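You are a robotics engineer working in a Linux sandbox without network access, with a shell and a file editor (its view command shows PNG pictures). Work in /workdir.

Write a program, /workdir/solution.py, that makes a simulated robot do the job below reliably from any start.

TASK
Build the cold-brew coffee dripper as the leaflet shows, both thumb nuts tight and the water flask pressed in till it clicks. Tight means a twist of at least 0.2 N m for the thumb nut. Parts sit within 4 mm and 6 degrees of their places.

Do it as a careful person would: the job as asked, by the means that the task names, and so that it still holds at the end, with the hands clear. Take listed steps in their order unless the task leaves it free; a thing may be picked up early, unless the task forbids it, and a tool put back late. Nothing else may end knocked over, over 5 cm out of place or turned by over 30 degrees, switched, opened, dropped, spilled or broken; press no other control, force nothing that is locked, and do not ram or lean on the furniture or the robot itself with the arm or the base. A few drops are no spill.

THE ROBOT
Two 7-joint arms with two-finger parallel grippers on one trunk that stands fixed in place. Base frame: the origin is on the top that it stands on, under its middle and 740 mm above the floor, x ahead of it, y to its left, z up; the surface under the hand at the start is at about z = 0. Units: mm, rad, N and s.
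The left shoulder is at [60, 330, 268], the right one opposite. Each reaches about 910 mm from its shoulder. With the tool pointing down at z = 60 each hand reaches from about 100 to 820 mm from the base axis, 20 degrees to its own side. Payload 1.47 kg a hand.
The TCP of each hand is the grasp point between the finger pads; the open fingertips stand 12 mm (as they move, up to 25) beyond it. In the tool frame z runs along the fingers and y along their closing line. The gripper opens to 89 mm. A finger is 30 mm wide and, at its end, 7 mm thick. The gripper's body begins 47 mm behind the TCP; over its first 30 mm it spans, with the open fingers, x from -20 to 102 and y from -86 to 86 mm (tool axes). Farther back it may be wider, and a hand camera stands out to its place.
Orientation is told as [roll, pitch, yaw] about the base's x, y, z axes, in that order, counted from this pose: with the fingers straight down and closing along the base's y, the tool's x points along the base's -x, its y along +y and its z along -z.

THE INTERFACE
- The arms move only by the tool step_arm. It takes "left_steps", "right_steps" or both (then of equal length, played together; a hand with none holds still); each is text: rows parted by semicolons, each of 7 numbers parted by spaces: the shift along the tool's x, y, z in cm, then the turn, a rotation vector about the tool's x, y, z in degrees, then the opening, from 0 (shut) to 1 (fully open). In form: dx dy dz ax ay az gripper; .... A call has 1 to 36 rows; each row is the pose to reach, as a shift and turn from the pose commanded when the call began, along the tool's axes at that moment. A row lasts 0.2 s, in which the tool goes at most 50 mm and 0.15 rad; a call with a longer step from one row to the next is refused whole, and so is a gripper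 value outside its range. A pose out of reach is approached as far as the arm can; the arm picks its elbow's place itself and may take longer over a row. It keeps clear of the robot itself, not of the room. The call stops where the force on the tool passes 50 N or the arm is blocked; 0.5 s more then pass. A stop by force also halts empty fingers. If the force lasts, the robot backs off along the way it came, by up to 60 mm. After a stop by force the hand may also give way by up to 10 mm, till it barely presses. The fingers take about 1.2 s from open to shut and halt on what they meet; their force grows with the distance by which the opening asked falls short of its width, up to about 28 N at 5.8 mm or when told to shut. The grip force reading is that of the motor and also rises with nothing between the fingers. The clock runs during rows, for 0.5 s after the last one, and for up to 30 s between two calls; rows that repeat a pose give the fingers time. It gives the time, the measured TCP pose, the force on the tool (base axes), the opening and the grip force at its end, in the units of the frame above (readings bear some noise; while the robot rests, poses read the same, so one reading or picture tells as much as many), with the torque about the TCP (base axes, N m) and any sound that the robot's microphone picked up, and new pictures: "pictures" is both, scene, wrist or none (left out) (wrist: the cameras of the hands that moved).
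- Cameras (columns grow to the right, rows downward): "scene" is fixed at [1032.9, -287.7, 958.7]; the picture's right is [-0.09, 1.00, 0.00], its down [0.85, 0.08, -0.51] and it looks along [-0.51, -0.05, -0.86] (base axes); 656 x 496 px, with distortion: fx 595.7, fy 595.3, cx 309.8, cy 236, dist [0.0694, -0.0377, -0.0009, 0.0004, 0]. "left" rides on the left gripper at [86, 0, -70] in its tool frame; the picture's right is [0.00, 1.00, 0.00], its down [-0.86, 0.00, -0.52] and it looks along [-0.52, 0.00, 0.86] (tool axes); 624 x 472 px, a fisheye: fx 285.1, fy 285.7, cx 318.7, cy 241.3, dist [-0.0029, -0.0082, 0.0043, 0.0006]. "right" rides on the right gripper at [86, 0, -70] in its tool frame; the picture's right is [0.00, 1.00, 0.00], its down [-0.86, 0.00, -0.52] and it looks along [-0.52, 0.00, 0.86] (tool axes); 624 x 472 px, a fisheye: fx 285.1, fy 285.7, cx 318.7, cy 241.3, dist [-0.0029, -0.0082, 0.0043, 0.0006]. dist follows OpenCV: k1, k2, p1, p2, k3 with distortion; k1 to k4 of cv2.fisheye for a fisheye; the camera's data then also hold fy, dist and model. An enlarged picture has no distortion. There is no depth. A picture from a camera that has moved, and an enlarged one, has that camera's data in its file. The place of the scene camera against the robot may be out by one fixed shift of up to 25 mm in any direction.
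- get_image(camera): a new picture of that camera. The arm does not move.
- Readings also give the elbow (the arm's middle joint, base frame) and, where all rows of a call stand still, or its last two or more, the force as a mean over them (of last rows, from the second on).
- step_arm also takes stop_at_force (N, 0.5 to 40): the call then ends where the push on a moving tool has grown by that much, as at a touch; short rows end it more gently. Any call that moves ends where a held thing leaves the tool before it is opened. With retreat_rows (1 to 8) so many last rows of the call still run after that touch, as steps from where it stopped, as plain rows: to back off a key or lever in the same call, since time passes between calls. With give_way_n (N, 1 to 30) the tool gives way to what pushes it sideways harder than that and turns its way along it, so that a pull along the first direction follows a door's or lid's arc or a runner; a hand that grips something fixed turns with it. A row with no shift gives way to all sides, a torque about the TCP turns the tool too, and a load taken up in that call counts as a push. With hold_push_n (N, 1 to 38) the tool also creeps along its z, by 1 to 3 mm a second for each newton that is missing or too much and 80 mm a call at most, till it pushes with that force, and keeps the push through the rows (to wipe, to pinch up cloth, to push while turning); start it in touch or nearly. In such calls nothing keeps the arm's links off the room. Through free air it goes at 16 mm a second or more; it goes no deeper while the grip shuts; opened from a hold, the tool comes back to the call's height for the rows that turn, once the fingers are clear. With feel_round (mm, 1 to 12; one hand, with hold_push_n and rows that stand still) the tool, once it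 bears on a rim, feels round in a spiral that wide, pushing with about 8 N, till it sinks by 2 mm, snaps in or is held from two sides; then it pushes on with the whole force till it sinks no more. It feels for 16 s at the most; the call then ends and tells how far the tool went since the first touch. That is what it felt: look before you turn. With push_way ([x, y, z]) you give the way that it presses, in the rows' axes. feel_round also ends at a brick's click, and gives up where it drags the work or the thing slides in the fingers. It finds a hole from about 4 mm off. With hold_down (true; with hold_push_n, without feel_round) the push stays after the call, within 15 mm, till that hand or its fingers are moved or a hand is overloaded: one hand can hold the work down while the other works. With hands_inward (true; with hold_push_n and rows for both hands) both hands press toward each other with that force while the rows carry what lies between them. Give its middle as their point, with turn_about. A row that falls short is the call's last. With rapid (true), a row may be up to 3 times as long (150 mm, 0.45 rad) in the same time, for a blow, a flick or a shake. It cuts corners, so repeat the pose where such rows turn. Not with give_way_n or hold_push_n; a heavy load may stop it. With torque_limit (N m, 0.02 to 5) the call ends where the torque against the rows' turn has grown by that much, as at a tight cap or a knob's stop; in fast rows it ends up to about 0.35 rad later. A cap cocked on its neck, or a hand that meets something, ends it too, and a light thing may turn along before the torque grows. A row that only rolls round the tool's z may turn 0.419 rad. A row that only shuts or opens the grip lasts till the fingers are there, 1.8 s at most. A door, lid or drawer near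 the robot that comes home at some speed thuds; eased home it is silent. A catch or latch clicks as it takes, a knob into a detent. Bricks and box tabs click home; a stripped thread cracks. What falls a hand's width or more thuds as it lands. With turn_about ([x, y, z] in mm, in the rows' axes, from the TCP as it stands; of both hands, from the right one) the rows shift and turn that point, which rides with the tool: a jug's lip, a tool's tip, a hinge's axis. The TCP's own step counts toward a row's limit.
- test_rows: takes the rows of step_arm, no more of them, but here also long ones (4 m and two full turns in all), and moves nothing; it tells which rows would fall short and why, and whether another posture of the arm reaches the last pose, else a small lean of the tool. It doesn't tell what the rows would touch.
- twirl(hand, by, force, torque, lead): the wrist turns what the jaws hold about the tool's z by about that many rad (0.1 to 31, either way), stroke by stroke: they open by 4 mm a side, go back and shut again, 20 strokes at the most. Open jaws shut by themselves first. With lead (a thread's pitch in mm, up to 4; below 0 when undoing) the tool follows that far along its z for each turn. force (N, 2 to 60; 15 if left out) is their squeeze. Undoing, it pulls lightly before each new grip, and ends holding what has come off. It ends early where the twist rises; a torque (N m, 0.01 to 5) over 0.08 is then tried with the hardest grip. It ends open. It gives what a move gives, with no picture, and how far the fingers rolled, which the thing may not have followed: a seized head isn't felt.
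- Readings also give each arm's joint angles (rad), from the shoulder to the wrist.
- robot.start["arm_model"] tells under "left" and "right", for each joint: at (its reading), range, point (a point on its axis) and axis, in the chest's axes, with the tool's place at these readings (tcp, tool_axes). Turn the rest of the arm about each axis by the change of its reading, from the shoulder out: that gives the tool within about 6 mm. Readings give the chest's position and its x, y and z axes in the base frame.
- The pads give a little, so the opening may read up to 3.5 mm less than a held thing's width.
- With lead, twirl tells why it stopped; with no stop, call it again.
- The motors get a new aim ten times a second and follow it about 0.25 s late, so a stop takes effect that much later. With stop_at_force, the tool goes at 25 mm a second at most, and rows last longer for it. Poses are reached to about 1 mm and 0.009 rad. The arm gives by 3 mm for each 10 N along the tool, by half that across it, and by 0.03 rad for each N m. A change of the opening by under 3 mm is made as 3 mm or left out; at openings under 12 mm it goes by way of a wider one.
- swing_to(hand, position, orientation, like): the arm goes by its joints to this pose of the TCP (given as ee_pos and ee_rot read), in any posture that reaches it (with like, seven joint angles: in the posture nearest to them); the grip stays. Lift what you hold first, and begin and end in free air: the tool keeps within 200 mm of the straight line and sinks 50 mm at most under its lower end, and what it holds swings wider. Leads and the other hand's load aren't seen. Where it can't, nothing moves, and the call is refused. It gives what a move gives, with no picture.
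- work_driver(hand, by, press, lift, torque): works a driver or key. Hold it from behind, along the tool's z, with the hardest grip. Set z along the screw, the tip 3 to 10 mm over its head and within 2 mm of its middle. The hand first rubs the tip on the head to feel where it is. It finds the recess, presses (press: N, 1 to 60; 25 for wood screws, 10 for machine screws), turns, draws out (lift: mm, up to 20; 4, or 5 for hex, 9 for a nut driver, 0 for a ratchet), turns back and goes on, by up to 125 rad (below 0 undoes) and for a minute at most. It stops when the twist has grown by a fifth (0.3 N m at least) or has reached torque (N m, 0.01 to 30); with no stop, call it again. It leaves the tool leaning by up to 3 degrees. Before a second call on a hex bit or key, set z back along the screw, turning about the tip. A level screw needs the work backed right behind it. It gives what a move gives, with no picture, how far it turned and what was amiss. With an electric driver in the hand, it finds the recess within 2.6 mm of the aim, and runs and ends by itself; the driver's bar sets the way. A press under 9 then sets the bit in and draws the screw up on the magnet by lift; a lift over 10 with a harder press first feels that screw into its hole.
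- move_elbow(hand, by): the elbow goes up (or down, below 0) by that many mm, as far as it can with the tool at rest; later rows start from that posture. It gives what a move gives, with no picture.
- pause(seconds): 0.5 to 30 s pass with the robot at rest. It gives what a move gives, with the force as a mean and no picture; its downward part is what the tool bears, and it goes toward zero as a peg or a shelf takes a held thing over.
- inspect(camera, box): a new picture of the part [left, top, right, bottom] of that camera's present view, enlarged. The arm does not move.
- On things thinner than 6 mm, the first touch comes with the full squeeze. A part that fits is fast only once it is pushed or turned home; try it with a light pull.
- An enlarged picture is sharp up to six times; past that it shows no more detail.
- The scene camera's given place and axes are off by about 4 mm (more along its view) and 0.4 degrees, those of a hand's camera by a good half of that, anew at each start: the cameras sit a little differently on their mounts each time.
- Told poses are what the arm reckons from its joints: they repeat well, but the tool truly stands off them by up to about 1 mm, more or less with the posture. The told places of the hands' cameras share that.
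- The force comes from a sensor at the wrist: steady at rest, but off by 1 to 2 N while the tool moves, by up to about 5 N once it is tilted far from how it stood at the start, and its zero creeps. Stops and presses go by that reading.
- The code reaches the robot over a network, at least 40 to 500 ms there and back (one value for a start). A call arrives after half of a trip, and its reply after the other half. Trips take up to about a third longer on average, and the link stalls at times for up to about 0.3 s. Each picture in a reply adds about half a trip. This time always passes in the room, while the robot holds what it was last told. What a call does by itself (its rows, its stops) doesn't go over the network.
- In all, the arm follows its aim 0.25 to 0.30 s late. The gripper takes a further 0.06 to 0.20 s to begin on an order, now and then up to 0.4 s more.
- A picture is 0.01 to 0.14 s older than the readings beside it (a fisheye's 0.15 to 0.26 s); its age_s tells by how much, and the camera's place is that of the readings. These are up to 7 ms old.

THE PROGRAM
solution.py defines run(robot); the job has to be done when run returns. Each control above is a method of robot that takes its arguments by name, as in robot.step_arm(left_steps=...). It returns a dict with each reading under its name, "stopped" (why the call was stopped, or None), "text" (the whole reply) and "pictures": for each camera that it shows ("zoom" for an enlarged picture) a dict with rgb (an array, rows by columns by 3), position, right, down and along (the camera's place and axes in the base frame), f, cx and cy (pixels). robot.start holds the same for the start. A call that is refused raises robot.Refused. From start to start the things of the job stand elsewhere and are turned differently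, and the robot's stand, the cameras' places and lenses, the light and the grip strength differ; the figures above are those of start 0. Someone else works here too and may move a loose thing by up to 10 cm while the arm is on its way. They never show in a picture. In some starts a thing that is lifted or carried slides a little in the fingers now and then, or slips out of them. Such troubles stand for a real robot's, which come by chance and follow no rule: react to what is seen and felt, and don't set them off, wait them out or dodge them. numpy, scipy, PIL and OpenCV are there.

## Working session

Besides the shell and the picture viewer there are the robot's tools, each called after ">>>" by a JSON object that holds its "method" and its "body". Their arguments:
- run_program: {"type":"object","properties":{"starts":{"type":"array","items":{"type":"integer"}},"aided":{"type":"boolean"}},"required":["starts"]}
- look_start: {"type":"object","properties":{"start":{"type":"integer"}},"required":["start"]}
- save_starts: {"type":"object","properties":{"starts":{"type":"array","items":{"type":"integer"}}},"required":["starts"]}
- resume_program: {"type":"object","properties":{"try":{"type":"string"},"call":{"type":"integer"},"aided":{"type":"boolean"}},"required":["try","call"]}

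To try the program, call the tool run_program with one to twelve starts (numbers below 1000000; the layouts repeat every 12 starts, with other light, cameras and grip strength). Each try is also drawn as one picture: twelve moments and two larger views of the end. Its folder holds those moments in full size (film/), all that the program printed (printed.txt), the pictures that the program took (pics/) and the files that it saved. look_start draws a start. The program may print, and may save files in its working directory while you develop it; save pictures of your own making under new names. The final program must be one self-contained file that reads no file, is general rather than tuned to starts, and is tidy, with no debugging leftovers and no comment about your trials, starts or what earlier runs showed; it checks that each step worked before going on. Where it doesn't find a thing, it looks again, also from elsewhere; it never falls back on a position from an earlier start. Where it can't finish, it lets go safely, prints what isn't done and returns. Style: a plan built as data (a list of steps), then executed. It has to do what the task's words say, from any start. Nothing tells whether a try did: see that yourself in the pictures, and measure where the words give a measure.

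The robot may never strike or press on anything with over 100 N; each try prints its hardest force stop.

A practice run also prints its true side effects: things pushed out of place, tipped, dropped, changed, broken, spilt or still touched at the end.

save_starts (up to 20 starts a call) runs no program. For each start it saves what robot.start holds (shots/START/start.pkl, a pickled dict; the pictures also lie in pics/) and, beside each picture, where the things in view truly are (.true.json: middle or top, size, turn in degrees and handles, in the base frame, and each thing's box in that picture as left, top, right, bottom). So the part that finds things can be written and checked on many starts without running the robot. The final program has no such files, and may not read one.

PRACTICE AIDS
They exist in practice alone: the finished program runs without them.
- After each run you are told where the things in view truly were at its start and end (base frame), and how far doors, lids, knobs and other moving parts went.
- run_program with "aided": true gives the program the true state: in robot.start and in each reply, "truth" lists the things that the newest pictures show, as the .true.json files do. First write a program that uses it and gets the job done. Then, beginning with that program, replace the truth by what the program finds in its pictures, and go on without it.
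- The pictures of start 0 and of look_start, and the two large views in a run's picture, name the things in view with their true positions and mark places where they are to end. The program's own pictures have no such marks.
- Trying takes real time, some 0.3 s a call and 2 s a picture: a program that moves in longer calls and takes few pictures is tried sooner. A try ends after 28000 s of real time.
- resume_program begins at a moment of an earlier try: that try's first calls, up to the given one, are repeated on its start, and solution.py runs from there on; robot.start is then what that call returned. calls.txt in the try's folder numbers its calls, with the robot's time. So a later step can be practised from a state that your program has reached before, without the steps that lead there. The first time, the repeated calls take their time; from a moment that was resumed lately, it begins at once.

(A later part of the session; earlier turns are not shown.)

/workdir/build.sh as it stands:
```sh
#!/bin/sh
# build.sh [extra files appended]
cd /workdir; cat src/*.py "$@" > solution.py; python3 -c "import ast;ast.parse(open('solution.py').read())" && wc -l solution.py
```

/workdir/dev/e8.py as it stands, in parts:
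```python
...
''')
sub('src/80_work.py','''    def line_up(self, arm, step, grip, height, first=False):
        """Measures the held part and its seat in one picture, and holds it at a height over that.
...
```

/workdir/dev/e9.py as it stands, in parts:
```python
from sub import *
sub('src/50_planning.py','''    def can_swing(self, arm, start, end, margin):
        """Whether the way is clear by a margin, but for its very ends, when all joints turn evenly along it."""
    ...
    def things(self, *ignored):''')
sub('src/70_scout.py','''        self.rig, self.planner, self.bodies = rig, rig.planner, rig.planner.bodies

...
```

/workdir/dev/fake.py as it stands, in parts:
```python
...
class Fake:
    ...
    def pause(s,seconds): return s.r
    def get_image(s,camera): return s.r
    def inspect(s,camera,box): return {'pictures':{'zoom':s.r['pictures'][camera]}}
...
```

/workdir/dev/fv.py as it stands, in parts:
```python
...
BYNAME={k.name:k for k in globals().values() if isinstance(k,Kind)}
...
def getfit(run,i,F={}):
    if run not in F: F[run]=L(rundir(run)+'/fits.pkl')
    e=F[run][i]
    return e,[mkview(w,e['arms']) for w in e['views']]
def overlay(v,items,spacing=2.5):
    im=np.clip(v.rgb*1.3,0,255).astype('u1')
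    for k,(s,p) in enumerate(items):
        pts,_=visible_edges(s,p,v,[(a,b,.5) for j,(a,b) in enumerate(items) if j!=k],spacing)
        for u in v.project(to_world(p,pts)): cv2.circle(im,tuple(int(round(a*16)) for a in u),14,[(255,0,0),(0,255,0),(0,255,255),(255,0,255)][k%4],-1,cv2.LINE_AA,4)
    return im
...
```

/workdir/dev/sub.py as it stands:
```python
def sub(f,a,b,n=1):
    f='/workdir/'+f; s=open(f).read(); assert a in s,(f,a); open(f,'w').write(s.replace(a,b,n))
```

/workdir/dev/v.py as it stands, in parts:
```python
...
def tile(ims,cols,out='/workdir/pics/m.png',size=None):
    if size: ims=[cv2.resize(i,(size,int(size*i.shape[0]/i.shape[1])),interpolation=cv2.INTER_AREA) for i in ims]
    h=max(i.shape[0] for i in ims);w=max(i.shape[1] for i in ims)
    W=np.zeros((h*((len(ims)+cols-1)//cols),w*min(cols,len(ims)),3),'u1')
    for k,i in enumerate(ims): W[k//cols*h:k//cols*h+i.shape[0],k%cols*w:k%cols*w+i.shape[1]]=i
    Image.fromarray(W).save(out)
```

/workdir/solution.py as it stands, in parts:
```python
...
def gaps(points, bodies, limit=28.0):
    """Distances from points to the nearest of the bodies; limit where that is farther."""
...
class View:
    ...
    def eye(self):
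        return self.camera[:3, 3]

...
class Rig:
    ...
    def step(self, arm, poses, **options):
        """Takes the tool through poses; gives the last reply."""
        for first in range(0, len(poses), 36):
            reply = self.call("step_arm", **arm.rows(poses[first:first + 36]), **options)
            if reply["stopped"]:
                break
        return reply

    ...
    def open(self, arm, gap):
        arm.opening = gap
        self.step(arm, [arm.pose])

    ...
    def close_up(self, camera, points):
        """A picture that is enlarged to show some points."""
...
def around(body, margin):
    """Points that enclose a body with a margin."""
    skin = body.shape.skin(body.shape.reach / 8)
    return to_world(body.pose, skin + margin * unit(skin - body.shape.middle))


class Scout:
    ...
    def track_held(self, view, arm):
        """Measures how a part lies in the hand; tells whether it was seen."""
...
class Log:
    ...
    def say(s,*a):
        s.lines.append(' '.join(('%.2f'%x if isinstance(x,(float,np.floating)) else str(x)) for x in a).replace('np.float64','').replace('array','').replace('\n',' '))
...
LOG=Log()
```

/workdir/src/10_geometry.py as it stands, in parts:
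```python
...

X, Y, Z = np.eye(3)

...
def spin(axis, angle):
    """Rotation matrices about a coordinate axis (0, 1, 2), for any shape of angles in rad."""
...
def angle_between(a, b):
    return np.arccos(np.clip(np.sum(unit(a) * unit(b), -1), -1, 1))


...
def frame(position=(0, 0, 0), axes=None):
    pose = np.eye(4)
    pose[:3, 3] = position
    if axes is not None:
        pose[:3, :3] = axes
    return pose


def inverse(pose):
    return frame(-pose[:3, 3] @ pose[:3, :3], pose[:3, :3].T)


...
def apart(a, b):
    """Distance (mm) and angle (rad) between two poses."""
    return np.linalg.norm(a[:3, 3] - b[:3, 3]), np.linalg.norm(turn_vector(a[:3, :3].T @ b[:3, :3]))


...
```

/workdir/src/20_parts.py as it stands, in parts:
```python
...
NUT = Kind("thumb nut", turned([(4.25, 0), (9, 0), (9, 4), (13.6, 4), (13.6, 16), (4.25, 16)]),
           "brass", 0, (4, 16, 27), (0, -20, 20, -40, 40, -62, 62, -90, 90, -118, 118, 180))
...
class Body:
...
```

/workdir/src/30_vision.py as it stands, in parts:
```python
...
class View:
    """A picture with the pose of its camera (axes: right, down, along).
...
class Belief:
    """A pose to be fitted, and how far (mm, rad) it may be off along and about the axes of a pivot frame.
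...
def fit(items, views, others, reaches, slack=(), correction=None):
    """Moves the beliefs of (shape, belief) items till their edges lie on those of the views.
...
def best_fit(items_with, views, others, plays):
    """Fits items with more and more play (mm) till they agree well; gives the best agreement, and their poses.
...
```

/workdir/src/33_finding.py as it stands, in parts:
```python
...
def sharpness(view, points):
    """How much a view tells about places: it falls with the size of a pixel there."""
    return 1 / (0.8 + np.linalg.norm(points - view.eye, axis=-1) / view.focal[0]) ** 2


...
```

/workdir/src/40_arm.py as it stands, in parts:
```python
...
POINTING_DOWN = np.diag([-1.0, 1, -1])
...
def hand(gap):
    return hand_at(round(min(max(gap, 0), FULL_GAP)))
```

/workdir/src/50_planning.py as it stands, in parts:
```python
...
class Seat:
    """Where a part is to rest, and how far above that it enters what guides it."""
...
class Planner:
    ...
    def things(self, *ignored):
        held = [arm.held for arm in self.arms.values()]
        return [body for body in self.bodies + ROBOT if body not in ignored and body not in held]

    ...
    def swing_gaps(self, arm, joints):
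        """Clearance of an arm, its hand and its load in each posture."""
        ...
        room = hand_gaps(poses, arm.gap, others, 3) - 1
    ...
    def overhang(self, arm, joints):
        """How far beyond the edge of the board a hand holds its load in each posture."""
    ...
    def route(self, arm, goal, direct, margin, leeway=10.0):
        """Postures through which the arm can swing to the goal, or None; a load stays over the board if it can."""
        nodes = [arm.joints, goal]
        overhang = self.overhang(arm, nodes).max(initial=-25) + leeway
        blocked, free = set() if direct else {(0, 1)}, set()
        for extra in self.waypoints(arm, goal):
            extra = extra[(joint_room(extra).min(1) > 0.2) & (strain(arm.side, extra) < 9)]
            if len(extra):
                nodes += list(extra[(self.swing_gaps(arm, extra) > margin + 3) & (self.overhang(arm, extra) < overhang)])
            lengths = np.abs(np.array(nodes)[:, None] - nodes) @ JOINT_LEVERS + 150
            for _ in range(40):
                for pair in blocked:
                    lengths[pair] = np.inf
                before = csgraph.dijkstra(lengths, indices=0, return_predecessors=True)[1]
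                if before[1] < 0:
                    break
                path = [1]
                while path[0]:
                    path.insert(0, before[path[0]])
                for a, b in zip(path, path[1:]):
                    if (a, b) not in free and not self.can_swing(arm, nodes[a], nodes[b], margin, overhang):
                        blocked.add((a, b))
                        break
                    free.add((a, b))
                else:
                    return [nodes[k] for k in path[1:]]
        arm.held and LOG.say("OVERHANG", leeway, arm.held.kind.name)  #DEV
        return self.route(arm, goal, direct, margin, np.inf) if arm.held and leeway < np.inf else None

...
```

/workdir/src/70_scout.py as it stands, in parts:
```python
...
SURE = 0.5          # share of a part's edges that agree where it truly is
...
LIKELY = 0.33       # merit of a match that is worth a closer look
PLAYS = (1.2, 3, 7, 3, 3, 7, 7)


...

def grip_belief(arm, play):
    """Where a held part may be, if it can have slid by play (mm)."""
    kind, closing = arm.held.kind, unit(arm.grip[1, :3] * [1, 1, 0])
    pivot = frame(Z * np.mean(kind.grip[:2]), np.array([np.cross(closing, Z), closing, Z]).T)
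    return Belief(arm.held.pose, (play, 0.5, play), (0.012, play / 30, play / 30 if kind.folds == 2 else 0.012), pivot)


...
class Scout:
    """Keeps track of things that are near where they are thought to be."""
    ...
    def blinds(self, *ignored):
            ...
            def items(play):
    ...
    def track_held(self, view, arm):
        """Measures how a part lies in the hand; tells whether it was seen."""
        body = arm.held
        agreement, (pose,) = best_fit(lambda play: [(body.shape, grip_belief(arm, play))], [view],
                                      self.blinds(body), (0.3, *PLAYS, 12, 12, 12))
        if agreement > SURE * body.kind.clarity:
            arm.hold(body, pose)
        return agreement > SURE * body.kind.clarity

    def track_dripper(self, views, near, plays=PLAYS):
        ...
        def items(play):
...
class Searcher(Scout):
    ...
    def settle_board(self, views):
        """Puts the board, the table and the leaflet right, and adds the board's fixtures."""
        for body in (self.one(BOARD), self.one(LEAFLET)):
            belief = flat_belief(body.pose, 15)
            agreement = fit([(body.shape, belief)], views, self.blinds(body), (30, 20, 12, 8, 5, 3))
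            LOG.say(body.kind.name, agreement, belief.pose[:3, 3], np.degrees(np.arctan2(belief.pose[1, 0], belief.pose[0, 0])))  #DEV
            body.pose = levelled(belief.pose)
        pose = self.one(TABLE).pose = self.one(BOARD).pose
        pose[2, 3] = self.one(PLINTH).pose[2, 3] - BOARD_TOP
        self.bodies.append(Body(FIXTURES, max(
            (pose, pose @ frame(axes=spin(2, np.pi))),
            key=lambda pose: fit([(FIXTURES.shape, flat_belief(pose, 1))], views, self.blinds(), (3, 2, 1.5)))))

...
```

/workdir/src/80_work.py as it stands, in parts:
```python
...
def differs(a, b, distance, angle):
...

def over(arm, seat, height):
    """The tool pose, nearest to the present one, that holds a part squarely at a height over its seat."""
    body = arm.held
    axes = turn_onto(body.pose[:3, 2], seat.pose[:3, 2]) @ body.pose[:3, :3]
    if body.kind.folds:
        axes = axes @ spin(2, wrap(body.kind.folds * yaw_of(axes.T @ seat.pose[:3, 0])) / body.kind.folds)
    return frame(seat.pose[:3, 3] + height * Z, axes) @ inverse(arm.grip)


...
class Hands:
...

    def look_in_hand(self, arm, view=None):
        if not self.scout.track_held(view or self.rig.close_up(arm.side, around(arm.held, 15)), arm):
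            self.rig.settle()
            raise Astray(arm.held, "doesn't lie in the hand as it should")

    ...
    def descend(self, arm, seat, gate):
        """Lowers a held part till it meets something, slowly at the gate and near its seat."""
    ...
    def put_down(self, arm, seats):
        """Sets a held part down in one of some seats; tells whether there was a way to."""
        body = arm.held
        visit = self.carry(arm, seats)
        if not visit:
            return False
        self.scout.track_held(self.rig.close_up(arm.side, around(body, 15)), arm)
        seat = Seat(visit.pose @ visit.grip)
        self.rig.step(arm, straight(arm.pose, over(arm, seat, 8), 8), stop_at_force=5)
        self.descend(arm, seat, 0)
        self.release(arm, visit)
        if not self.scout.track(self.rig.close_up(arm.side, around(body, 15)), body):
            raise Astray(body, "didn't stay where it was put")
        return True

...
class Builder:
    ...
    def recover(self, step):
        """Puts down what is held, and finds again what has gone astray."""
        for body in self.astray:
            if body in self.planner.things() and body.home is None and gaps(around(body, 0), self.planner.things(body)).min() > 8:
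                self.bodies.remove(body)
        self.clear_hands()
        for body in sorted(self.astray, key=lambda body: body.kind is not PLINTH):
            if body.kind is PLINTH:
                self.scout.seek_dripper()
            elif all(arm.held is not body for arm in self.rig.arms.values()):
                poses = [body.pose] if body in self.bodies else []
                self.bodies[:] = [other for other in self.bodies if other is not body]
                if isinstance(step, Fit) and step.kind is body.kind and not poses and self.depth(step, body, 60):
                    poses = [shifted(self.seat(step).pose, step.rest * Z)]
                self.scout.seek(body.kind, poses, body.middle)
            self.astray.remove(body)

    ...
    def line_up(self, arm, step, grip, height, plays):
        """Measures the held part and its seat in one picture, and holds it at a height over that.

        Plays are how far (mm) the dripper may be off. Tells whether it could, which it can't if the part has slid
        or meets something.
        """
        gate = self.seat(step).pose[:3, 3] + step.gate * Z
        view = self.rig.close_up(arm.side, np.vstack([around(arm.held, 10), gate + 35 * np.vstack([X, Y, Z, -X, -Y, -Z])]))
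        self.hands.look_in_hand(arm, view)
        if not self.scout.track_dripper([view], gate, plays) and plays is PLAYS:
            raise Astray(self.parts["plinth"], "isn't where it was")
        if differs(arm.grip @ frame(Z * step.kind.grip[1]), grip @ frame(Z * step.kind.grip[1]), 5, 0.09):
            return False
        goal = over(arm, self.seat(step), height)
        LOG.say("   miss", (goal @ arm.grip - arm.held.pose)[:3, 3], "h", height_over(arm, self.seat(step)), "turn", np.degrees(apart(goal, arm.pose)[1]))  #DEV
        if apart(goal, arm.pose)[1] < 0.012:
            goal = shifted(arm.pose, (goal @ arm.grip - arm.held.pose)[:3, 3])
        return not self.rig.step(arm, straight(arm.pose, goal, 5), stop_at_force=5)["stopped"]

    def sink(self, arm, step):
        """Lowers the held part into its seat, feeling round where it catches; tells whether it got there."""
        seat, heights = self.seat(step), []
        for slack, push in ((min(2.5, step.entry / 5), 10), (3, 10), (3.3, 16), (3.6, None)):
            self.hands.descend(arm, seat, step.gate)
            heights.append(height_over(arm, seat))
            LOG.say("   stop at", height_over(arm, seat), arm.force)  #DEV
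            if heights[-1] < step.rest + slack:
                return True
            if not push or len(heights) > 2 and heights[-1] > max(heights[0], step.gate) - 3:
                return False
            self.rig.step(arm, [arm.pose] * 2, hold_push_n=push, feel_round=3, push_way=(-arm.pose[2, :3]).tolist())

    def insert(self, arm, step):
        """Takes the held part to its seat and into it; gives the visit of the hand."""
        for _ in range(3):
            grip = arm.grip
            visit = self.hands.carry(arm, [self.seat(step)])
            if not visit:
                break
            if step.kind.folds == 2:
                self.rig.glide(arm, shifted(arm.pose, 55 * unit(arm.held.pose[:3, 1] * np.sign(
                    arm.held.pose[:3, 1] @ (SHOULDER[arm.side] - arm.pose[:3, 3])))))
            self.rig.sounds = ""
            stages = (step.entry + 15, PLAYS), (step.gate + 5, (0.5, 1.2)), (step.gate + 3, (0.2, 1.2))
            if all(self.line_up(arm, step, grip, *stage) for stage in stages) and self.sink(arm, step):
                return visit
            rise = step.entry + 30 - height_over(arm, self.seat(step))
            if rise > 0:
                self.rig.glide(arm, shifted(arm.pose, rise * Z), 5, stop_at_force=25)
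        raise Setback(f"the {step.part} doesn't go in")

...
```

```bash
cd /workdir && cat src/33_finding.py
```

```text
# ---------------------------------------------------------------- finding things

USUAL_GREY = np.array([0.155, -0.02, 4.45])     # warmth, redness and brightness of the parts board
COLOURS = {                                     # their ranges against the board's, and how softly these end
    "grey": [((-0.25, 0.17), (-0.12, 0.12), (-1, 0.7))],
    "paper": [((-0.08, 0.16), (-0.08, 0.1), (0.1, 2))],
    "beech": [((0.32, 0.62), (-0.07, 0.06), (-0.7, 2))],
    "walnut": [((0.26, 0.9), (0.075, 1), (-3, 0))],
    "brass": [((0.56, 9), (-9, 0.02), (-3, 2)), ((0.05, 9), (-9, -0.03), (0.55, 2))],
    "green": [((-0.12, 0.42), (-0.3, -0.04), (-0.6, 0.3))],
    "blue": [((-9, -0.09), (-1, 0.03), (-1, 0.4)), ((-9, 0.1), (-0.06, -0.015), (-0.8, -0.25))],
    "coffee": [((0.03, 0.4), (0.03, 0.4), (-1.5, -0.5))],
    "steel": [((-0.15, 0.1), (-0.05, 0.08), (0, 2))],
}
COLOUR_SOFTNESS = (0.02, 0.012, 0.05)


def tones(view, sigma):
    """Warmth, redness and brightness of each pixel."""
    logs = np.log(np.maximum(np.exp(view.smooth(sigma)) - 16, 1))
    return logs @ np.float32([[0.55, 0.83, 1 / 3], [0.28, -1.38, 1 / 3], [-0.83, 0.55, 1 / 3]])


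def colour_map(view, colour):
    """How well each pixel has a colour, from 0 to 1."""
    tone = tones(view, 0.8 if view.model else 1.4) - np.float32(USUAL_GREY if colour == "grey" else view.grey)
    likeness = np.max([np.prod([np.clip(0.5 + np.minimum(tone[..., k] - low, high - tone[..., k]) / (2 * soft), 0, 1)
                                for k, ((low, high), soft) in enumerate(zip(box, COLOUR_SOFTNESS))], 0)
                       for box in COLOURS[colour]], 0)
    if colour == "steel":
        scale = view.focal[0] / np.linalg.norm(view.eye - [*view.eye[:2] / 2, 0])
        level = tone[..., 2] * 100 + 128
        usual = cv2.medianBlur(np.clip(level, 0, 255).astype(np.uint8), min(int(25 * scale), 100) * 2 + 1)
        likeness *= np.clip((level - usual - 5) / 6, 0, 1)
        likeness = cv2.morphologyEx(likeness, cv2.MORPH_CLOSE, np.ones((int(4 * scale) + 1,) * 2))
    return likeness.astype(np.float32)


def sharpness(view, points):
    """How much a view tells about places: it falls with the size of a pixel there."""
    return 1 / (0.8 + np.linalg.norm(points - view.eye, axis=-1) / view.focal[0]) ** 2


class Poll:
    """A grid of places over the table, and where they show in the views."""

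    def __init__(self, views, area, reach, known, step=7.0, heights=(10, 25, 42, 60)):
        self.step, self.heights = step, heights
        lines = [np.arange(-half, half + 1, step) for half in reach]
        self.places = to_world(area, np.stack(np.meshgrid(*lines, heights, indexing="ij"), -1))
        self.ballots = []
        for view in views:
            seen = view.shows(self.places.reshape(-1, 3), as_blinds(known)).reshape(self.places.shape[:-1])
            self.ballots.append((view, view.project(self.places[seen]), seen, sharpness(view, self.places[seen])))

    def votes(self, colour, alike=()):
        """The weight of the views that show a colour at each place, and of all that show no alike body there."""
        votes, voters = np.zeros((2, *self.places.shape[:-1]))
        for view, pixels, seen, weights in self.ballots:
            weights = weights * (1 - view.sample(view.cover(alike), pixels))
            votes[seen] += weights * view.sample(colour_map(view, colour), pixels)
            voters[seen] += weights
        return votes, voters

    def sheet(self, kind):
        """The merit and the pose of the best match of a thing's big face."""
        corner, along, across = SHEETS[kind]
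        votes, voters = self.votes(kind.colour)
        votes = (2 * votes - 0.8 * voters) / (voters + 0.05)
        u, v = np.meshgrid(*(np.arange(-45, side + 45, 7) / side for side in np.linalg.norm([along, across], axis=1)))
        points = corner + u.reshape(-1, 1) * along + v.reshape(-1, 1) * across
        inside = (np.maximum(np.abs(u - 0.5), np.abs(v - 0.5)) < 0.5).ravel()
        weights = np.where(inside, 1 / inside.sum(), -0.6 / (~inside).sum()) * (points[:, 2] > 0)
        levels = np.argmin(np.abs(points[:, 2:] - self.heights), 1)
        half, best = int((kind.shape.reach + 70) / self.step), (-np.inf, None)
        for axes in spin(2, np.radians(np.arange(0, 360 / kind.folds, 3))):
            cells = np.round(points @ axes[:2].T / self.step).astype(int) + half
            stencil = np.zeros((2 * half + 1, 2 * half + 1, len(self.heights)))
            np.add.at(stencil, (*cells.T, levels), weights)
            merits = sum(cv2.filter2D(votes[..., k], -1, stencil[..., k], borderType=cv2.BORDER_CONSTANT)
                         for k in set(levels))
            if merits.max() > best[0]:
                best = merits.max(), frame(self.places[..., 0, :].reshape(-1, 3)[np.argmax(merits)] * [1, 1, 0], axes)
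        return best

    def spots(self, kind, known, count):
        """The places with most of a kind's colour that no known body accounts for."""
        votes, voters = self.votes(kind.colour, [body for body in known if body.kind.colour in (kind.colour, "paper")])
        votes = (votes / (voters + 0.15)) ** 2
        size = np.sort(kind.shape.box[1] - kind.shape.box[0])[1] / self.step
        taken = gaps(self.places, [body for body in known if body.kind.colour != "grey"], 9) < 7
        near, far = (ndimage.gaussian_filter(votes * ~taken, (size * s, size * s, 0)) for s in (0.3, 1.0))
        votes = near - 0.8 * far
        peaks = votes == ndimage.maximum_filter(votes, (int(size) + 3, int(size) + 3, 7))
        order = np.argsort(-votes[peaks])[:count]
        return [place for place, vote in zip(self.places[peaks][order], votes[peaks][order])
                if vote > 0.12 * votes.max()]


class Patch:
    """The edges, sorted by direction, and the colour that a view shows on a plane that faces it."""

    def __init__(self, view, kind, middle, cell, known):
        along = unit(middle - view.eye)
        self.camera = frame(view.eye, turn_onto(Z, along))
        self.zoom = np.linalg.norm(middle - view.eye) / cell
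        self.half = int(kind.shape.reach * 1.25 / cell) + 16
        steps = np.arange(-self.half, self.half + 1) * cell
        plane = middle + steps[:, None, None] * self.camera[:3, 1] + steps[:, None] * self.camera[:3, 0]
        pixels = view.project(plane)
        density = view.focal[0] / self.zoom
        tone = view.sample(view.smooth(max(0.7, round(density) / 2)), pixels)
        front = (view.eye + (plane - view.eye) * (1 - min(kind.shape.reach, 40) / cell / self.zoom)).reshape(-1, 3)
        seen = view.shows(front, as_blinds(known)).reshape(plane.shape[:-1])
        down, right = np.gradient(tone, axis=(0, 1))
        slopes = np.array([np.linalg.norm(right * np.cos(a) + down * np.sin(a), axis=2)
                           for a in np.arange(8) * np.pi / 8])
        least = 1.2 * EDGE_SLOPE * min(density, 1.3)
        edges = slopes ** 2 / (slopes ** 2 + least ** 2) * (slopes / (slopes.max(0) + 1e-6)) ** 4
        edges = ndimage.gaussian_filter(edges, (0, 0.7, 0.7))
        self.edges = ((edges - 0.8 * ndimage.gaussian_filter(edges, (0, 4, 4))) * seen).ravel()
        self.colour = np.where(seen, view.sample(colour_map(view, kind.colour), pixels), 0.4).ravel()
        self.weight = sharpness(view, middle) * seen[self.half // 2:-self.half // 2, self.half // 2:-self.half // 2].mean()

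    def cells(self, points):
        p = to_local(self.camera, points)
        return p[:, :2] / np.maximum(p[:, 2:], 1) * self.zoom

    def index(self, cells, limit):
        cells = np.clip(np.round(cells), -limit, limit).astype(int)
        return cells[:, 1] * (2 * self.half + 1) + cells[:, 0]

    def scores(self, kind, pose, shifts):
        """How well a part at pose, moved by each of the shifts, matches."""
        eye = unit(to_local(pose, self.camera[:3, 3]) - kind.shape.centroid)
        bearing = np.arctan2(eye[1], eye[0])
        if not kind.folds:
            pose, bearing = pose @ frame(axes=spin(2, bearing)), 0
        grain = 0.2 if kind.folds else 0.07
        points, tangents, skin = sketch(kind, round(bearing / grain) * grain, round(np.arcsin(eye[2]) / grain) * grain)
        middle = to_world(pose, kind.shape.centroid)
        moves = self.index(self.cells(middle + shifts), 14)[:, None] + len(self.colour) // 2
        cells = self.cells(to_world(pose, points))
        run = self.cells(to_world(pose, points + tangents)) - cells
        bins = np.round(np.arctan2(run[:, 0], -run[:, 1]) / np.pi * 8).astype(int) % 8
        edges = self.edges[moves + self.index(cells, self.half - 14) + bins * len(self.colour)].mean(1)
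        colour = self.colour[moves + self.index(self.cells(to_world(pose, skin)), self.half - 14)].mean(1)
        return self.weight * (edges + 0.3 * colour)


@functools.cache
def sketch(kind, bearing, rise):
    """A few of a kind's edges as seen from one direction, and a few points within it."""
    shape = kind.shape
    points, tangents = shape.edges(shape.centroid + heading(bearing, rise) * (250 + 3 * shape.reach), shape.reach / 20)
    some = np.linspace(0, len(points) - 1, 100).astype(int)
    skin = shape.skin(shape.reach / 8)
    skin = skin[np.random.default_rng(0).integers(len(skin), size=50)]
    return points[some], tangents[some], skin + 0.1 * (shape.centroid - skin)


@functools.cache
def attitudes(kind):
    """The ways in which a thing may be turned where it lies."""
    if not kind.folds:
        k = np.arange(300)
        return np.array([turn_onto(Z, heading(a, b)) for a, b in zip(k * 2.39996, np.arcsin(1 - k / 149.5))])
    pitches = np.radians([90, 78, 102, 66, 114] if kind is POST else [0])
    yaws = np.radians(np.arange(0, 180 if kind.folds == 2 else 360, 4))
    return np.array([spin(2, yaw) @ spin(1, pitch) for yaw in yaws for pitch in pitches])


def best_views(views, middle, known, count):
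    """The sharpest views of a place that see it from unlike sides."""
    views = [view for view in views if view.shows(middle[None] + [0, 0, 15], as_blinds(known))[0]]
    merits = np.array([sharpness(view, middle) for view in views])
    chosen = []
    while len(chosen) < min(count, len(views)):
        chosen.append(views[np.argmax(merits)])
        merits *= [min(1, angle_between(view.eye - middle, chosen[-1].eye - middle) / 0.7) for view in views]
    return chosen


def guesses(kind, views, middle, known, count):
    """The unlike poses near a place at which a kind matches the views best."""
    step, turns = max(2.5, kind.shape.reach / 25), attitudes(kind)
    steps = np.arange(-4, 5) * step
    shifts = np.array(list(itertools.product(steps, steps, steps[1:-1] if kind.grip else [0])))
    for _ in range(5):
        patches = [Patch(view, kind, middle, step / 2, known) for view in views]
        poses = [frame(middle - axes @ kind.shape.centroid, axes) for axes in turns]
        scores = np.array([sum(patch.scores(kind, pose, shifts) for patch in patches) for pose in poses])
        shift = shifts[np.argmax(scores.max(0))]
        if np.abs(shift).max() < 3.5 * step:
            break
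        middle = middle + shift
    merits, found = scores.max(1), []
    for _ in range(count):
        best = np.argmax(merits)
        found.append(shifted(poses[best], shifts[np.argmax(scores[best])]))
        axis = 0 if kind.folds in (1, 2) else 2
        merits[angle_between(turns[:, :, axis], turns[best, :, axis]) < 0.45] = -np.inf
    return found


def colour_share(kind, pose, views, known):
    """How much of a part has its colour in the views."""
    skin = to_world(pose, sketch(kind, 0, 0)[2])
    samples = [view.sample(colour_map(view, kind.colour), view.project(skin[view.shows(skin, as_blinds(known))]))
               for view in views]
    return np.concatenate([[0], *samples]).mean()


def look_alikes(kind, pose):
    """Poses with much the same outline: a post that is slid along itself, a round part that is turned end for end."""
    if kind is POST:
        return [pose @ frame(Z * slide) for slide in range(-105, 106, 15) if slide]
    return [] if kind.folds else [pose @ frame(Z * sum(kind.grip[:2]), spin(0, np.pi))]


def unrest(kind, pose, known):
    """What speaks against a pose at which a part floats, or sinks into something."""
    gap = gaps(to_world(pose, kind.shape.skin(kind.shape.reach / 8)), known).min()
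    return 0.04 * max(0, abs(gap) - 1.5) + 0.08 * max(0, -3 - gap)


def recognise(kind, views, middle, known):
    """The merit and the pose of the best match of a kind near a place."""
    standing = [body for body in known if body.kind not in (BOARD, TABLE)]
    if not kind.grip:
        middle = np.array([*middle[:2], kind.shape.centroid[2] + BOARD_TOP])
    views, size = best_views(views, middle, standing, 4), max(1, kind.shape.reach / 60)

    def refined(pose):
        belief = Belief(pose, (10, 10, 10 if kind.grip else 1), (0.2 if kind.grip else 0.003,) * 2 + (0.2,),
                        frame(kind.shape.middle))
        agreement = fit([(kind.shape, belief)], views, as_blinds(standing), (4 * size, 2.5 * size, 1.5 * size, 1.5))
        return (agreement + 0.4 * colour_share(kind, belief.pose, views, standing)
                - (unrest(kind, belief.pose, known) if kind.grip else 0), belief.pose)

    if not views:
        return 0.0, None
    best = max(map(refined, guesses(kind, views, middle, standing, 1 if kind.folds else 3)), key=merit_of)
    return max([best, *map(refined, look_alikes(kind, best[1]))], key=merit_of)


def merit_of(find):
    return find[0]
```

```bash
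cd /workdir/dev && cat sub.py && python3 - <<'E'
from sub import *
W='src/80_work.py'
sub(W,'''def over(arm, seat, height):''','''def has_slid(arm, grip):
    """Whether a held part lies markedly otherwise in the hand than in an earlier grip."""
    top = frame(Z * arm.held.kind.grip[1])
    return differs(arm.grip @ top, grip @ top, 5, 0.09)


def over(arm, seat, height):''')
sub(W,'''    def look_in_hand(self, arm, view=None):
        if not self.scout.track_held(view or self.rig.close_up(arm.side, around(arm.held, 15)), arm):
''','''    def sees_in_hand(self, arm, view=None):
        return self.scout.track_held(view or self.rig.close_up(arm.side, around(arm.held, 15)), arm)

    def look_in_hand(self, arm, view=None):
        if not self.sees_in_hand(arm, view):
''')
sub(W,'''        self.scout.track_held(self.rig.close_up(arm.side, around(body, 15)), arm)
        seat = Seat(''','''        self.sees_in_hand(arm)
        seat = Seat(''')
sub(W,'''        view = self.rig.close_up(arm.side, np.vstack([around(arm.held, 10), gate + 35 * np.vstack([X, Y, Z, -X, -Y, -Z])]))
''','''        view = self.rig.close_up(arm.side, np.vstack([around(arm.held, 10), gate + 35 * AXES, gate - 35 * AXES]))
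''')
sub('src/10_geometry.py','X, Y, Z = np.eye(3)','X, Y, Z = AXES = np.eye(3)')
sub(W,'''        if differs(arm.grip @ frame(Z * step.kind.grip[1]), grip @ frame(Z * step.kind.grip[1]), 5, 0.09):
''','''        if has_slid(arm, grip):
''')
sub(W,'''        """Lowers the held part into its seat, feeling round where it catches; tells whether it got there."""
        seat, heights = self.seat(step), []
''','''        """Lowers the held part into its seat, feeling round where it catches; tells whether it got there.

        Feeling can tip a part in the fingers, so that the hand sinks without it; a look tells that apart.
        """
        seat, grip, heights = self.seat(step), arm.grip, []
''')
sub(W,'''            self.hands.descend(arm, seat, step.gate)
            heights.append(''','''            self.hands.descend(arm, seat, step.gate)
            if heights and (not self.hands.sees_in_hand(arm) or has_slid(arm, grip)):
                LOG.say("   TIPPED")  #DEV
                return False
            heights.append(''')
sub(W,'(step.gate + 3, (0.2, 1.2))','(step.gate + 3, (0.2,))')
sub(W,'''            if body in self.planner.things() and body.home is None and gaps(around(body, 0), self.planner.things(body)).min() > 8:
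                self.bodies.remove(body)
''','''            unsupported = gaps(around(body, 0), self.planner.things(body)).min() > 8
            if unsupported and body in self.planner.things() and body.home is None:
                self.bodies.remove(body)
''')
sub('src/33_finding.py','''        self.weight = sharpness(view, middle) * seen[self.half // 2:-self.half // 2, self.half // 2:-self.half // 2].mean()
''','''        core = slice(self.half // 2, -self.half // 2)
        self.weight = sharpness(view, middle) * seen[core, core].mean()
''')
sub('src/50_planning.py','''                nodes += list(extra[(self.swing_gaps(arm, extra) > margin + 3) & (self.overhang(arm, extra) < overhang)])
''','''                clear = (self.swing_gaps(arm, extra) > margin + 3) & (self.overhang(arm, extra) < overhang)
                nodes += list(extra[clear])
''')
E
cd /workdir; cat > final.sh <<'E'
#!/bin/sh
cd /workdir; cat src/*.py | grep -v '#DEV$' > solution.py; python3 -c "import ast;ast.parse(open('solution.py').read())" && wc -l solution.py; awk 'length>120{print FILENAME": "FNR": "length}' solution.py; grep -n "LOG\|traceback" solution.py
E
chmod +x final.sh; ./final.sh
python3 - <<'E'
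import ast,collections,re
src=open('/workdir/solution.py').read(); t=ast.parse(src)
words=collections.Counter(re.findall(r'[A-Za-z_]\w*',src))
for n in ast.walk(t):
    if isinstance(n,(ast.FunctionDef,ast.ClassDef)) and words[n.name]<2 and not n.name.startswith('__'): print('unused def',n.name)
    if isinstance(n,ast.Name) and isinstance(n.ctx,ast.Store) and words[n.id]<2: print('unused name',n.id,n.lineno)
    if isinstance(n,ast.Attribute) and isinstance(n.ctx,ast.Store) and words[n.attr]<2: print('unused attr',n.attr,n.lineno)
    if isinstance(n,(ast.Import,ast.ImportFrom)):
        for a in n.names:
            if words[(a.asname or a.name).split('.')[0]]<2: print('unused import',a.name)
for f in ast.walk(t):
    if isinstance(f,ast.FunctionDef):
        loads={n.id for n in ast.walk(f) if isinstance(n,ast.Name) and isinstance(n.ctx,ast.Load)}
        st={n.id for n in ast.walk(f) if isinstance(n,ast.Name) and isinstance(n.ctx,ast.Store)}|{a.arg for a in f.args.args}
        u=st-loads-{'_','self'}
        if u: print(f.name,f.lineno,u)
E
```

```text
def sub(f,a,b,n=1):
    f='/workdir/'+f; s=open(f).read(); assert a in s,(f,a); open(f,'w').write(s.replace(a,b,n))
2521 solution.py
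edges 159 {'eye'}
edges 229 {'eye'}
settle_board 1945 {'agreement'}
```

```bash
cd /workdir/dev && python3 - <<'E'
from sub import *
sub('src/70_scout.py','''            agreement = fit([(body.shape, belief)], views, self.blinds(body), (30, 20, 12, 8, 5, 3))
            LOG.say(body.kind.name, agreement, ''','''            fit([(body.shape, belief)], views, self.blinds(body), (30, 20, 12, 8, 5, 3))
            LOG.say(body.kind.name, ''')
E
cd /workdir; grep -n "^47[0-9]\|^480" runs/027_start65/calls.txt | cut -c1-260; head -5 runs/027_start65/calls.txt | cut -c1-200
```

```text
470:470 899.2 s inspect
471:471 901.0 s step_arm
472:472 902.1 s pause
473:473 902.2 s inspect
474:474 903.6 s step_arm
475:475 905.4 s step_arm
476:476 922.7 s step_arm
477:477 925.1 s step_arm
478:478 942.6 s step_arm
479:479 943.8 s step_arm
480:480 964.0 s twirl
1 1.5 s step_arm
2 4.3 s swing_to
3 7.7 s swing_to
4 8.8 s pause
5 8.9 s get_image
```

```bash
cd /workdir; cat > solution.py <<'E'
import pickle
def run(robot):
    out=[]
    def look():
        r=robot.pause(seconds=0.5)
        z=robot.inspect(camera="right",box=[230,150,410,330])["pictures"]["zoom"]
        g=robot.get_image(camera="right")["pictures"]["right"]
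        out.append(({k:v for k,v in r.items() if k!='pictures'},z,g))
    look()
    pickle.dump(out,open('probe.pkl','wb'))
E
```

```text
(no output)
```

>>> {"method": "resume_program", "body": {"try": "027_start65", "call": 477, "aided": true}}

```text
start 65: the program ran to its end; ended at 926 s after 3 calls; force stops 0; side effects: tower nut0 is still touched; picture: runs/028_start65/film.png
truly, at the start (base frame, mm): stepped post middle [438.0, -184.0, 27.0], turned 48.0 degrees; stepped post middle [484.0, -138.0, 27.0], turned 48.0 degrees; small carafe middle [190.0, -343.0, 28.0], turned -36.0 degrees; wide shelf middle [509.0, -396.0, 24.0], turned -135.0 degrees; grounds glass middle [284.0, -90.0, 46.0], turned 23.0 degrees; drip sieve middle [160.0, 96.0, 25.0], turned -120.0 degrees; narrow shelf middle [587.0, -474.0, 24.0], turned -135.0 degrees; drip valve middle [204.0, 48.0, 28.0], turned 110.0 degrees; flask lid middle [88.0, -186.0, 21.0], turned -43.0 degrees; thumb nut middle [474.0, -68.0, 19.0], turned 70.0 degrees; thumb nut middle [343.0, -407.0, 19.0], turned -152.0 degrees; water flask middle [134.0, 13.0, 40.0], turned 144.0 degrees; dripper parts board middle [396.0, -226.0, 20.0], turned 135.0 degrees; dripper plinth middle [354.0, -269.0, 30.0], turned 135.0 degrees; dripper leaflet middle [355.0, -697.0, 133.0], turned 121.0 degrees
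truly, at the end (base frame, mm): stepped post middle [302.0, -214.0, 142.0], turned -135.0 degrees; stepped post middle [407.0, -321.0, 142.0], turned -135.0 degrees; small carafe middle [355.0, -268.0, 84.0], turned -24.0 degrees; wide shelf middle [355.0, -268.0, 146.0], turned 135.0 degrees; grounds glass middle [355.0, -267.0, 164.0], turned -22.0 degrees; drip sieve middle [355.0, -267.0, 194.0], turned -43.0 degrees; narrow shelf middle [355.0, -267.0, 246.0], turned -46.0 degrees; drip valve middle [204.0, 48.0, 28.0], turned 110.0 degrees; flask lid middle [88.0, -187.0, 21.0], turned -43.0 degrees; thumb nut middle [297.0, -215.0, 271.0], turned 57.0 degrees; thumb nut middle [343.0, -407.0, 19.0], turned -152.0 degrees; water flask middle [131.0, 15.0, 40.0], turned 145.0 degrees; dripper plinth middle [354.0, -269.0, 30.0], turned 135.0 degrees; dripper parts board middle [396.0, -226.0, 20.0], turned 135.0 degrees
```

```bash
cd /workdir; ./build.sh dev/log.py; cd dev; cat > t40.py <<'E'
from fv import *
out=L('/workdir/runs/028_start65/probe.pkl'); r,z,g=out[0]
e,vs=getfit('027_start65',114); v0=vs[0]
pose0,q0,gap0=e['arms']['right']; grip=inverse(pose0)@e['items'][0][1]
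pose=frame(r['right_ee_pos'],Rotation.from_euler('xyz',r['right_ee_rot']).as_matrix()@POINTING_DOWN)
cam=pose@inverse(pose0)@v0.camera
v=View(z,cam,[(hand(r['right_finger_gap']).shape,pose,1.2)],v0.grey)
class A: pass
arm=A(); arm.held=Body(NUT,pose@grip); arm.grip=grip
ed,_=getfit('027_start65',115)
others=[(BYNAME[n].shape,p,1.0) for n,p,*_ in ed['items']]
ag,(p,)=best_fit(lambda play:[(NUT.shape,grip_belief(arm,play))],[v],others,(0.3,*PLAYS,12,12,12))
arm.grip=inverse(pose)@p
print(ag,apart(arm.grip@frame(Z*16),grip@frame(Z*16)),has_slid(arm,grip),p[:3,3],np.degrees(angle_between(p[:3,2],Z)))
tile([z['rgb'],overlay(v,[(NUT.shape,pose@grip)]),overlay(v,[(NUT.shape,p)])],3,size=600)
E
python3 t40.py
```

```text
2576 solution.pyTraceback (most recent call last):
  File "/workdir/dev/t40.py", line 12, in <module>
    ag,(p,)=best_fit(lambda play:[(NUT.shape,grip_belief(arm,play))],[v],others,(0.3,*PLAYS,12,12,12))
            ~~~~~~~~^^^^^^^^^^^^^^^^^^^^^^^^^^^^^^^^^^^^^^^^^^^^^^^^^^^^^^^^^^^^^^^^^^^^^^^^^^^^^^^^^^
  File "<string>", line 663, in best_fit
NameError: name 'LOG' is not defined
```

```bash
cd /workdir/dev; sed -i 's/^out=L/import v as _v, unittest.mock as _m; best_fit.__globals__["LOG"]=_m.MagicMock()\nout=L/' t40.py; python3 t40.py
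```

```text
0.5925773 (np.float64(6.378353206192085), np.float64(0.7531866544568863)) True [ 291.143 -217.965  271.354] 42.90113323924998
```

View /workdir/pics/m.png

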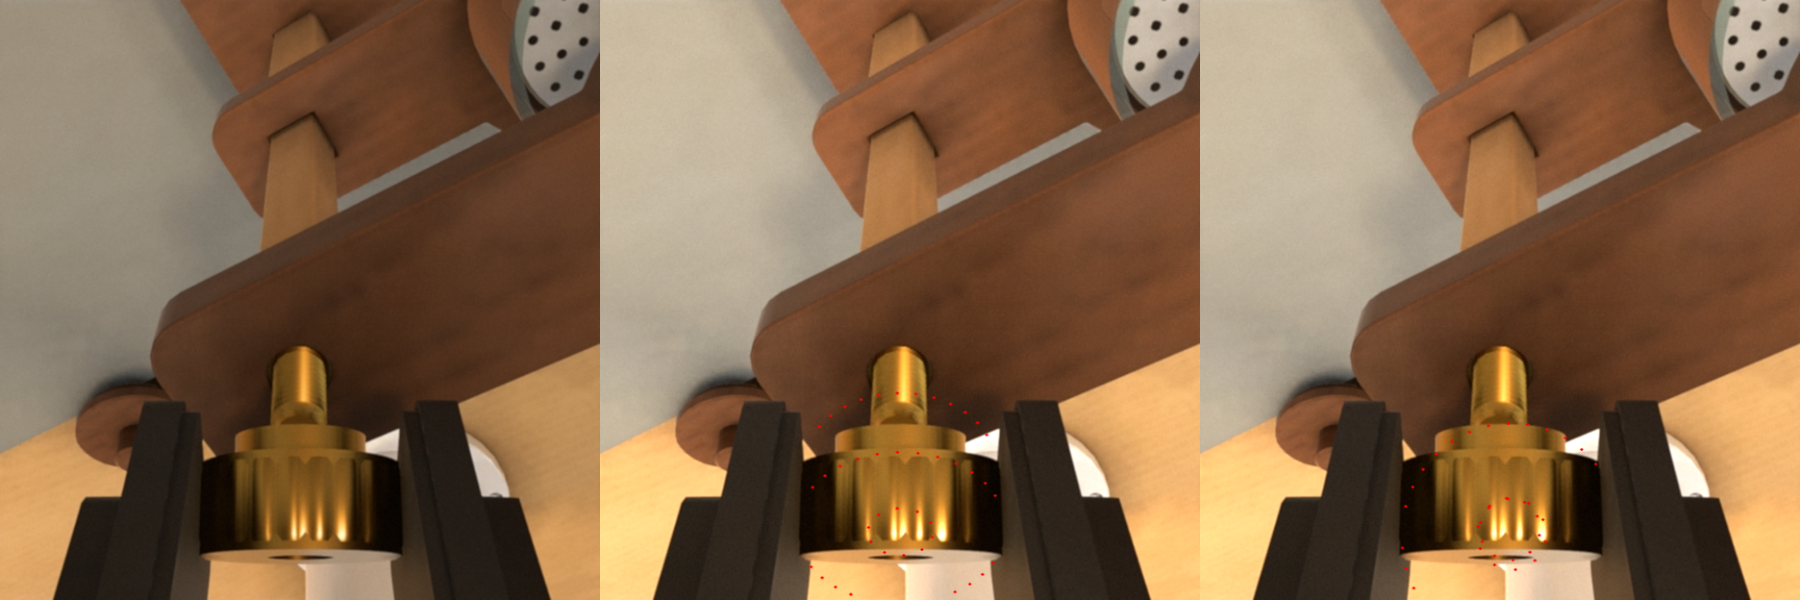

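```bash
cd /workdir; python3 - <<'E'
import re,glob,collections,numpy as np
R=collections.defaultdict(list)
for d in sorted(glob.glob('runs/02[267]_start*')):
    try: T=open(d+'/log.txt').read().split('\n')
    except: continue
    for l in T:
        m=re.match(r'\s*fit#(\d+) track_held (.*) \| (\S+) p(\S+) \[(.*?)\] \[(.*?)\]',l)
        if m: R[m.group(2)].append((float(m.group(3)),float(m.group(4)),np.linalg.norm([float(x) for x in m.group(5).split()]),np.linalg.norm([float(x) for x in m.group(6).split()]),d[5:],m.group(1)))
for k,v in R.items():
    a=np.array([x[:4] for x in v]); print(k,len(v),'ag pct',np.percentile(a[:,0],[0,2,10,50]).round(2),'plays',dict(collections.Counter(a[:,1].tolist())))
    for x in v:
        if x[2]>3 or x[3]>4 or x[0]<0.55: print('      ',x[0],x[1],round(x[2],1),round(x[3],1),x[4],x[5])
E
```

```text
post 192 ag pct [0.79 0.81 0.83 0.87] plays {0.3: 189, 1.2: 3}
carafe 107 ag pct [0.58 0.62 0.68 0.8 ] plays {1.2: 27, 12.0: 1, 7.0: 7, 0.3: 55, 3.0: 17}
       0.59 12.0 38.1 41.6 022_start32 47
       0.69 7.0 23.4 28.5 022_start32 49
       0.87 7.0 20.1 25.1 022_start32 55
       0.81 1.2 0.5 4.0 022_start34 40
       0.86 1.2 0.4 4.3 022_start35 38
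       0.83 1.2 1.0 4.9 022_start37 42
       0.81 3.0 1.2 6.1 022_start50 41
       0.83 1.2 0.2 4.3 022_start57 40
       0.77 7.0 2.8 4.4 022_start57 43
       0.83 3.0 4.0 1.3 022_start57 45
       0.81 3.0 1.4 6.8 026_start40 40
       0.85 3.0 0.9 5.4 026_start46 38
       0.85 1.2 0.5 5.4 026_start69 41
       0.75 3.0 4.5 2.4 026_start69 42
       0.8 7.0 2.2 4.8 027_start49 45
       0.8 3.0 4.8 1.5 027_start56 45
       0.8 1.2 0.3 4.7 027_start60 40
       0.79 3.0 6.0 2.2 027_start60 41
       0.89 1.2 0.6 5.3 027_start81 55
wide shelf 92 ag pct [0.9  0.91 0.91 0.93] plays {0.3: 90, 3.0: 2}
       0.93 3.0 3.5 1.0 026_start43 54
       0.95 3.0 4.2 1.4 027_start60 56
grounds glass 93 ag pct [0.62 0.8  0.87 0.9 ] plays {0.3: 90, 1.2: 2, 3.0: 1}
sieve 92 ag pct [0.73 0.76 0.78 0.86] plays {0.3: 83, 3.0: 1, 1.2: 6, 12.0: 2}
narrow shelf 92 ag pct [0.87 0.88 0.89 0.92] plays {0.3: 91, 3.0: 1}
thumb nut 223 ag pct [0.73 0.83 0.87 0.9 ] plays {0.3: 220, 7.0: 1, 12.0: 1, 1.2: 1}
       0.73 7.0 2.1 35.3 022_start32 147
       0.89 1.2 3.9 2.6 022_start57 109
valve 85 ag pct [0.66 0.68 0.73 0.86] plays {0.3: 81, 1.2: 2, 3.0: 2}
       0.89 3.0 3.2 0.5 026_start69 158
       0.66 3.0 4.7 6.3 027_start74 149
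flask 85 ag pct [0.68 0.73 0.76 0.86] plays {0.3: 82, 1.2: 2, 7.0: 1}
       0.72 7.0 6.5 1.2 026_start53 138
lid 84 ag pct [0.72 0.73 0.74 0.9 ] plays {0.3: 84}
```

```bash
cd /workdir; cat dev/log.py; cd dev; python3 - <<'E'
from sub import *
S='src/70_scout.py'
sub(S,'''def grip_belief(arm, play):
    """Where a held part may be, if it can have slid by play (mm)."""
''','''def grip_belief(arm, play, tip):
    """Where a held part may be, if it has tipped (rad) about the closing line and can have slid by play (mm)."""
''')
sub(S,'''    return Belief(arm.held.pose, (play, 0.5, play), (0.012, play / 30, play / 30 if kind.folds == 2 else 0.012), pivot)
''','''    return Belief(arm.held.pose @ pivot @ frame(axes=spin(1, tip)) @ inverse(pivot), (play, 0.5, play),
                  (0.012, play / 30, play / 30 if kind.folds == 2 else 0.012), pivot)
''')
sub(S,'''        body = arm.held
        agreement, (pose,) = best_fit(lambda play: [(body.shape, grip_belief(arm, play))], [view],
                                      self.blinds(body), (0.3, *PLAYS, 12, 12, 12))
        if agreement > SURE * body.kind.clarity:
            arm.hold(body, pose)
        return agreement > SURE * body.kind.clarity
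''','''        body, finds = arm.held, []
        for tip in TIPS:
            agreement, (pose,) = best_fit(lambda play: [(body.shape, grip_belief(arm, play, tip))], [view],
                                          self.blinds(body), (3, 7) if tip else (0.3, *PLAYS, 12, 12, 12))
            finds.append((agreement / body.kind.clarity - 0.08 * bool(tip), pose))
            if finds[-1][0] > 0.75:
                break
        merit, pose = max(finds, key=merit_of)
        if merit > SURE:
            arm.hold(body, pose)
        return merit > SURE
''')
sub(S,'''PLAYS = (1.2, 3, 7, 3, 3, 7, 7)
''','''PLAYS = (1.2, 3, 7, 3, 3, 7, 7)                 # how far (mm) a thing is taken to be off, fit after fit
TIPS = (0, 0.3, -0.3, 0.6, -0.6, 0.9, -0.9)     # how far (rad) a part is taken to have tipped between the pads
''')
E
cat > t41.py <<'E'
from fv import *
import unittest.mock as _m, time; best_fit.__globals__["LOG"]=_m.MagicMock()
class A:
    def hold(s,b,p): s.new=p
def tryit(kind,prior,pose,v,others,label):
    arm=A(); arm.held=Body(kind,prior); arm.grip=inverse(pose)@prior; arm.new=prior
    sc=Scout.__new__(Scout); sc.blinds=lambda b:others
    t=time.time(); ok=sc.track_held(v,arm); t=time.time()-t
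    ag=fit([(kind.shape,Belief(arm.new,.01,.0001))],[v],others,(0.5,))
    print(label,kind.name,ok,'ag %.2f'%ag,'moved',np.round(apart(arm.new,prior),2),'t %.1f'%t)
    return overlay(v,[(kind.shape,arm.new)])
ims=[]
out=L('/workdir/runs/028_start65/probe.pkl'); r,z,g=out[0]
e,vs=getfit('027_start65',114); v0=vs[0]
pose0,q0,gap0=e['arms']['right']; grip=inverse(pose0)@e['items'][0][1]
pose=frame(r['right_ee_pos'],Rotation.from_euler('xyz',r['right_ee_rot']).as_matrix()@POINTING_DOWN)
v=View(z,pose@inverse(pose0)@v0.camera,[(hand(r['right_finger_gap']).shape,pose,1.2)],v0.grey)
ed,_=getfit('027_start65',115)
ims.append(tryit(NUT,pose@grip,pose,v,[(BYNAME[n].shape,p,1.0) for n,p,*_ in ed['items']],'probe'))
for run,i in (('022_start32',147),('022_start32',47),('022_start32',49),('027_start74',149),('026_start53',138)):
    e,vs=getfit(run,i); n,p,prior=e['items'][0][:3]
    ims.append(tryit(BYNAME[n],prior,e['arms'][vs[0].cam][0],vs[0],[],f'{run}:{i}'))
tile(ims,3,size=520)
E
python3 t41.py
```

```text
import pickle,time as _time,traceback,sys
np.set_printoptions(precision=2,suppress=True,linewidth=200)
class Log:
    def __init__(s): s.fits=[]; s.lines=[]; s.n=0; s.t=0; s.vs={}; s.rig=None; s.hush=False
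    def call(s,control,args,reply):
        s.n+=1; s.t=reply['time']
        side=args.get('hand') or ('left' if 'left_steps' in args else 'right')
        if control!='pause': s.lines.append(f"   [{s.n}] t{s.t:.0f} {control} {side[0]} { {k:(v if k[-5:]!='steps' else v.count(';')+1) for k,v in args.items() if k not in ('hand','like','position','orientation','push_way')} } -> {reply[side+'_ee_pos']} F{reply[side+'_contact_force']} g{reply[side+'_finger_gap']} {(reply['stopped'] or '').split('; the commanded')[0]} {[l for l in reply['text'].splitlines() if not l.startswith(('left','right','time','chest','stopped','fingers r')) or l.startswith('fingers r')] or ''}")
    def pic(s): s.n+=1
    def say(s,*a):
        s.lines.append(' '.join(('%.2f'%x if isinstance(x,(float,np.floating)) else str(x)) for x in a).replace('np.float64','').replace('array','').replace('\n',' '))
    def keep(s,items,play): s.items,s.play=items,play
    def pack(s,v):
        if not hasattr(v,'packed'): v.packed=cv2.imencode('.jpg',v.rgb,[1,96])[1]
        return dict(png=v.packed,f=v.focal,c=v.centre,model=v.model,dist=v.dist,camera=v.camera,grey=v.grey,arms=getattr(v,'arms',None),cam=getattr(v,'cam',None))
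    def views(s,tag,views):
        if s.rig: s.vs.setdefault(tag,[]).append(dict(views=[s.pack(v) for v in views],bodies=[(b.kind.name,b.pose) for b in s.rig.planner.bodies]))
    def fit(s,views,ag):
        if not s.rig or s.hush: return
        f=sys._getframe(1); tag=f.f_code.co_name
        while tag in ('best_fit','measure'): f=f.f_back; tag=f.f_code.co_name
        names={id(k.shape):k.name for k in globals().values() if isinstance(k,Kind)}
        b=s.items[0][1]; b=b.rides_on or b
        s.say(f'  fit#{len(s.fits)}',tag,names.get(id(s.items[0][0])),f'| {ag:.2f} p{s.play} {b.departure[:3].round(1)} {np.degrees(b.departure[3:]).round(1)}')
        s.fits.append(dict(tag=tag,views=[s.pack(v) for v in views],
            items=[(names.get(id(sh)),b.pose,b.prior@inverse(b.pivot),b.stiffness,b.pivot) for sh,b in s.items],ag=[ag],arms={k:(a.pose,a.joints,a.gap) for k,a in s.rig.arms.items()},bodies=[(b.kind.name,b.pose) for b in s.rig.planner.bodies]))
    def save(s):
        open('log.txt','w').write('\n'.join(s.lines)); pickle.dump(s.fits,open('fits.pkl','wb')); pickle.dump(s.vs,open('views.pkl','wb'))
LOG=Log()
probe thumb nut True ag 0.76 moved [3.5  0.76] t 2.2
022_start32:147 thumb nut True ag 0.81 moved [5.12 0.54] t 1.9
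022_start32:47 carafe True ag 0.57 moved [0.16 0.  ] t 0.5
022_start32:49 carafe True ag 0.73 moved [46.1   0.63] t 0.6
027_start74:149 valve True ag 0.64 moved [2.12 0.11] t 1.8
026_start53:138 flask True ag 0.70 moved [6.55 0.02] t 1.1
```

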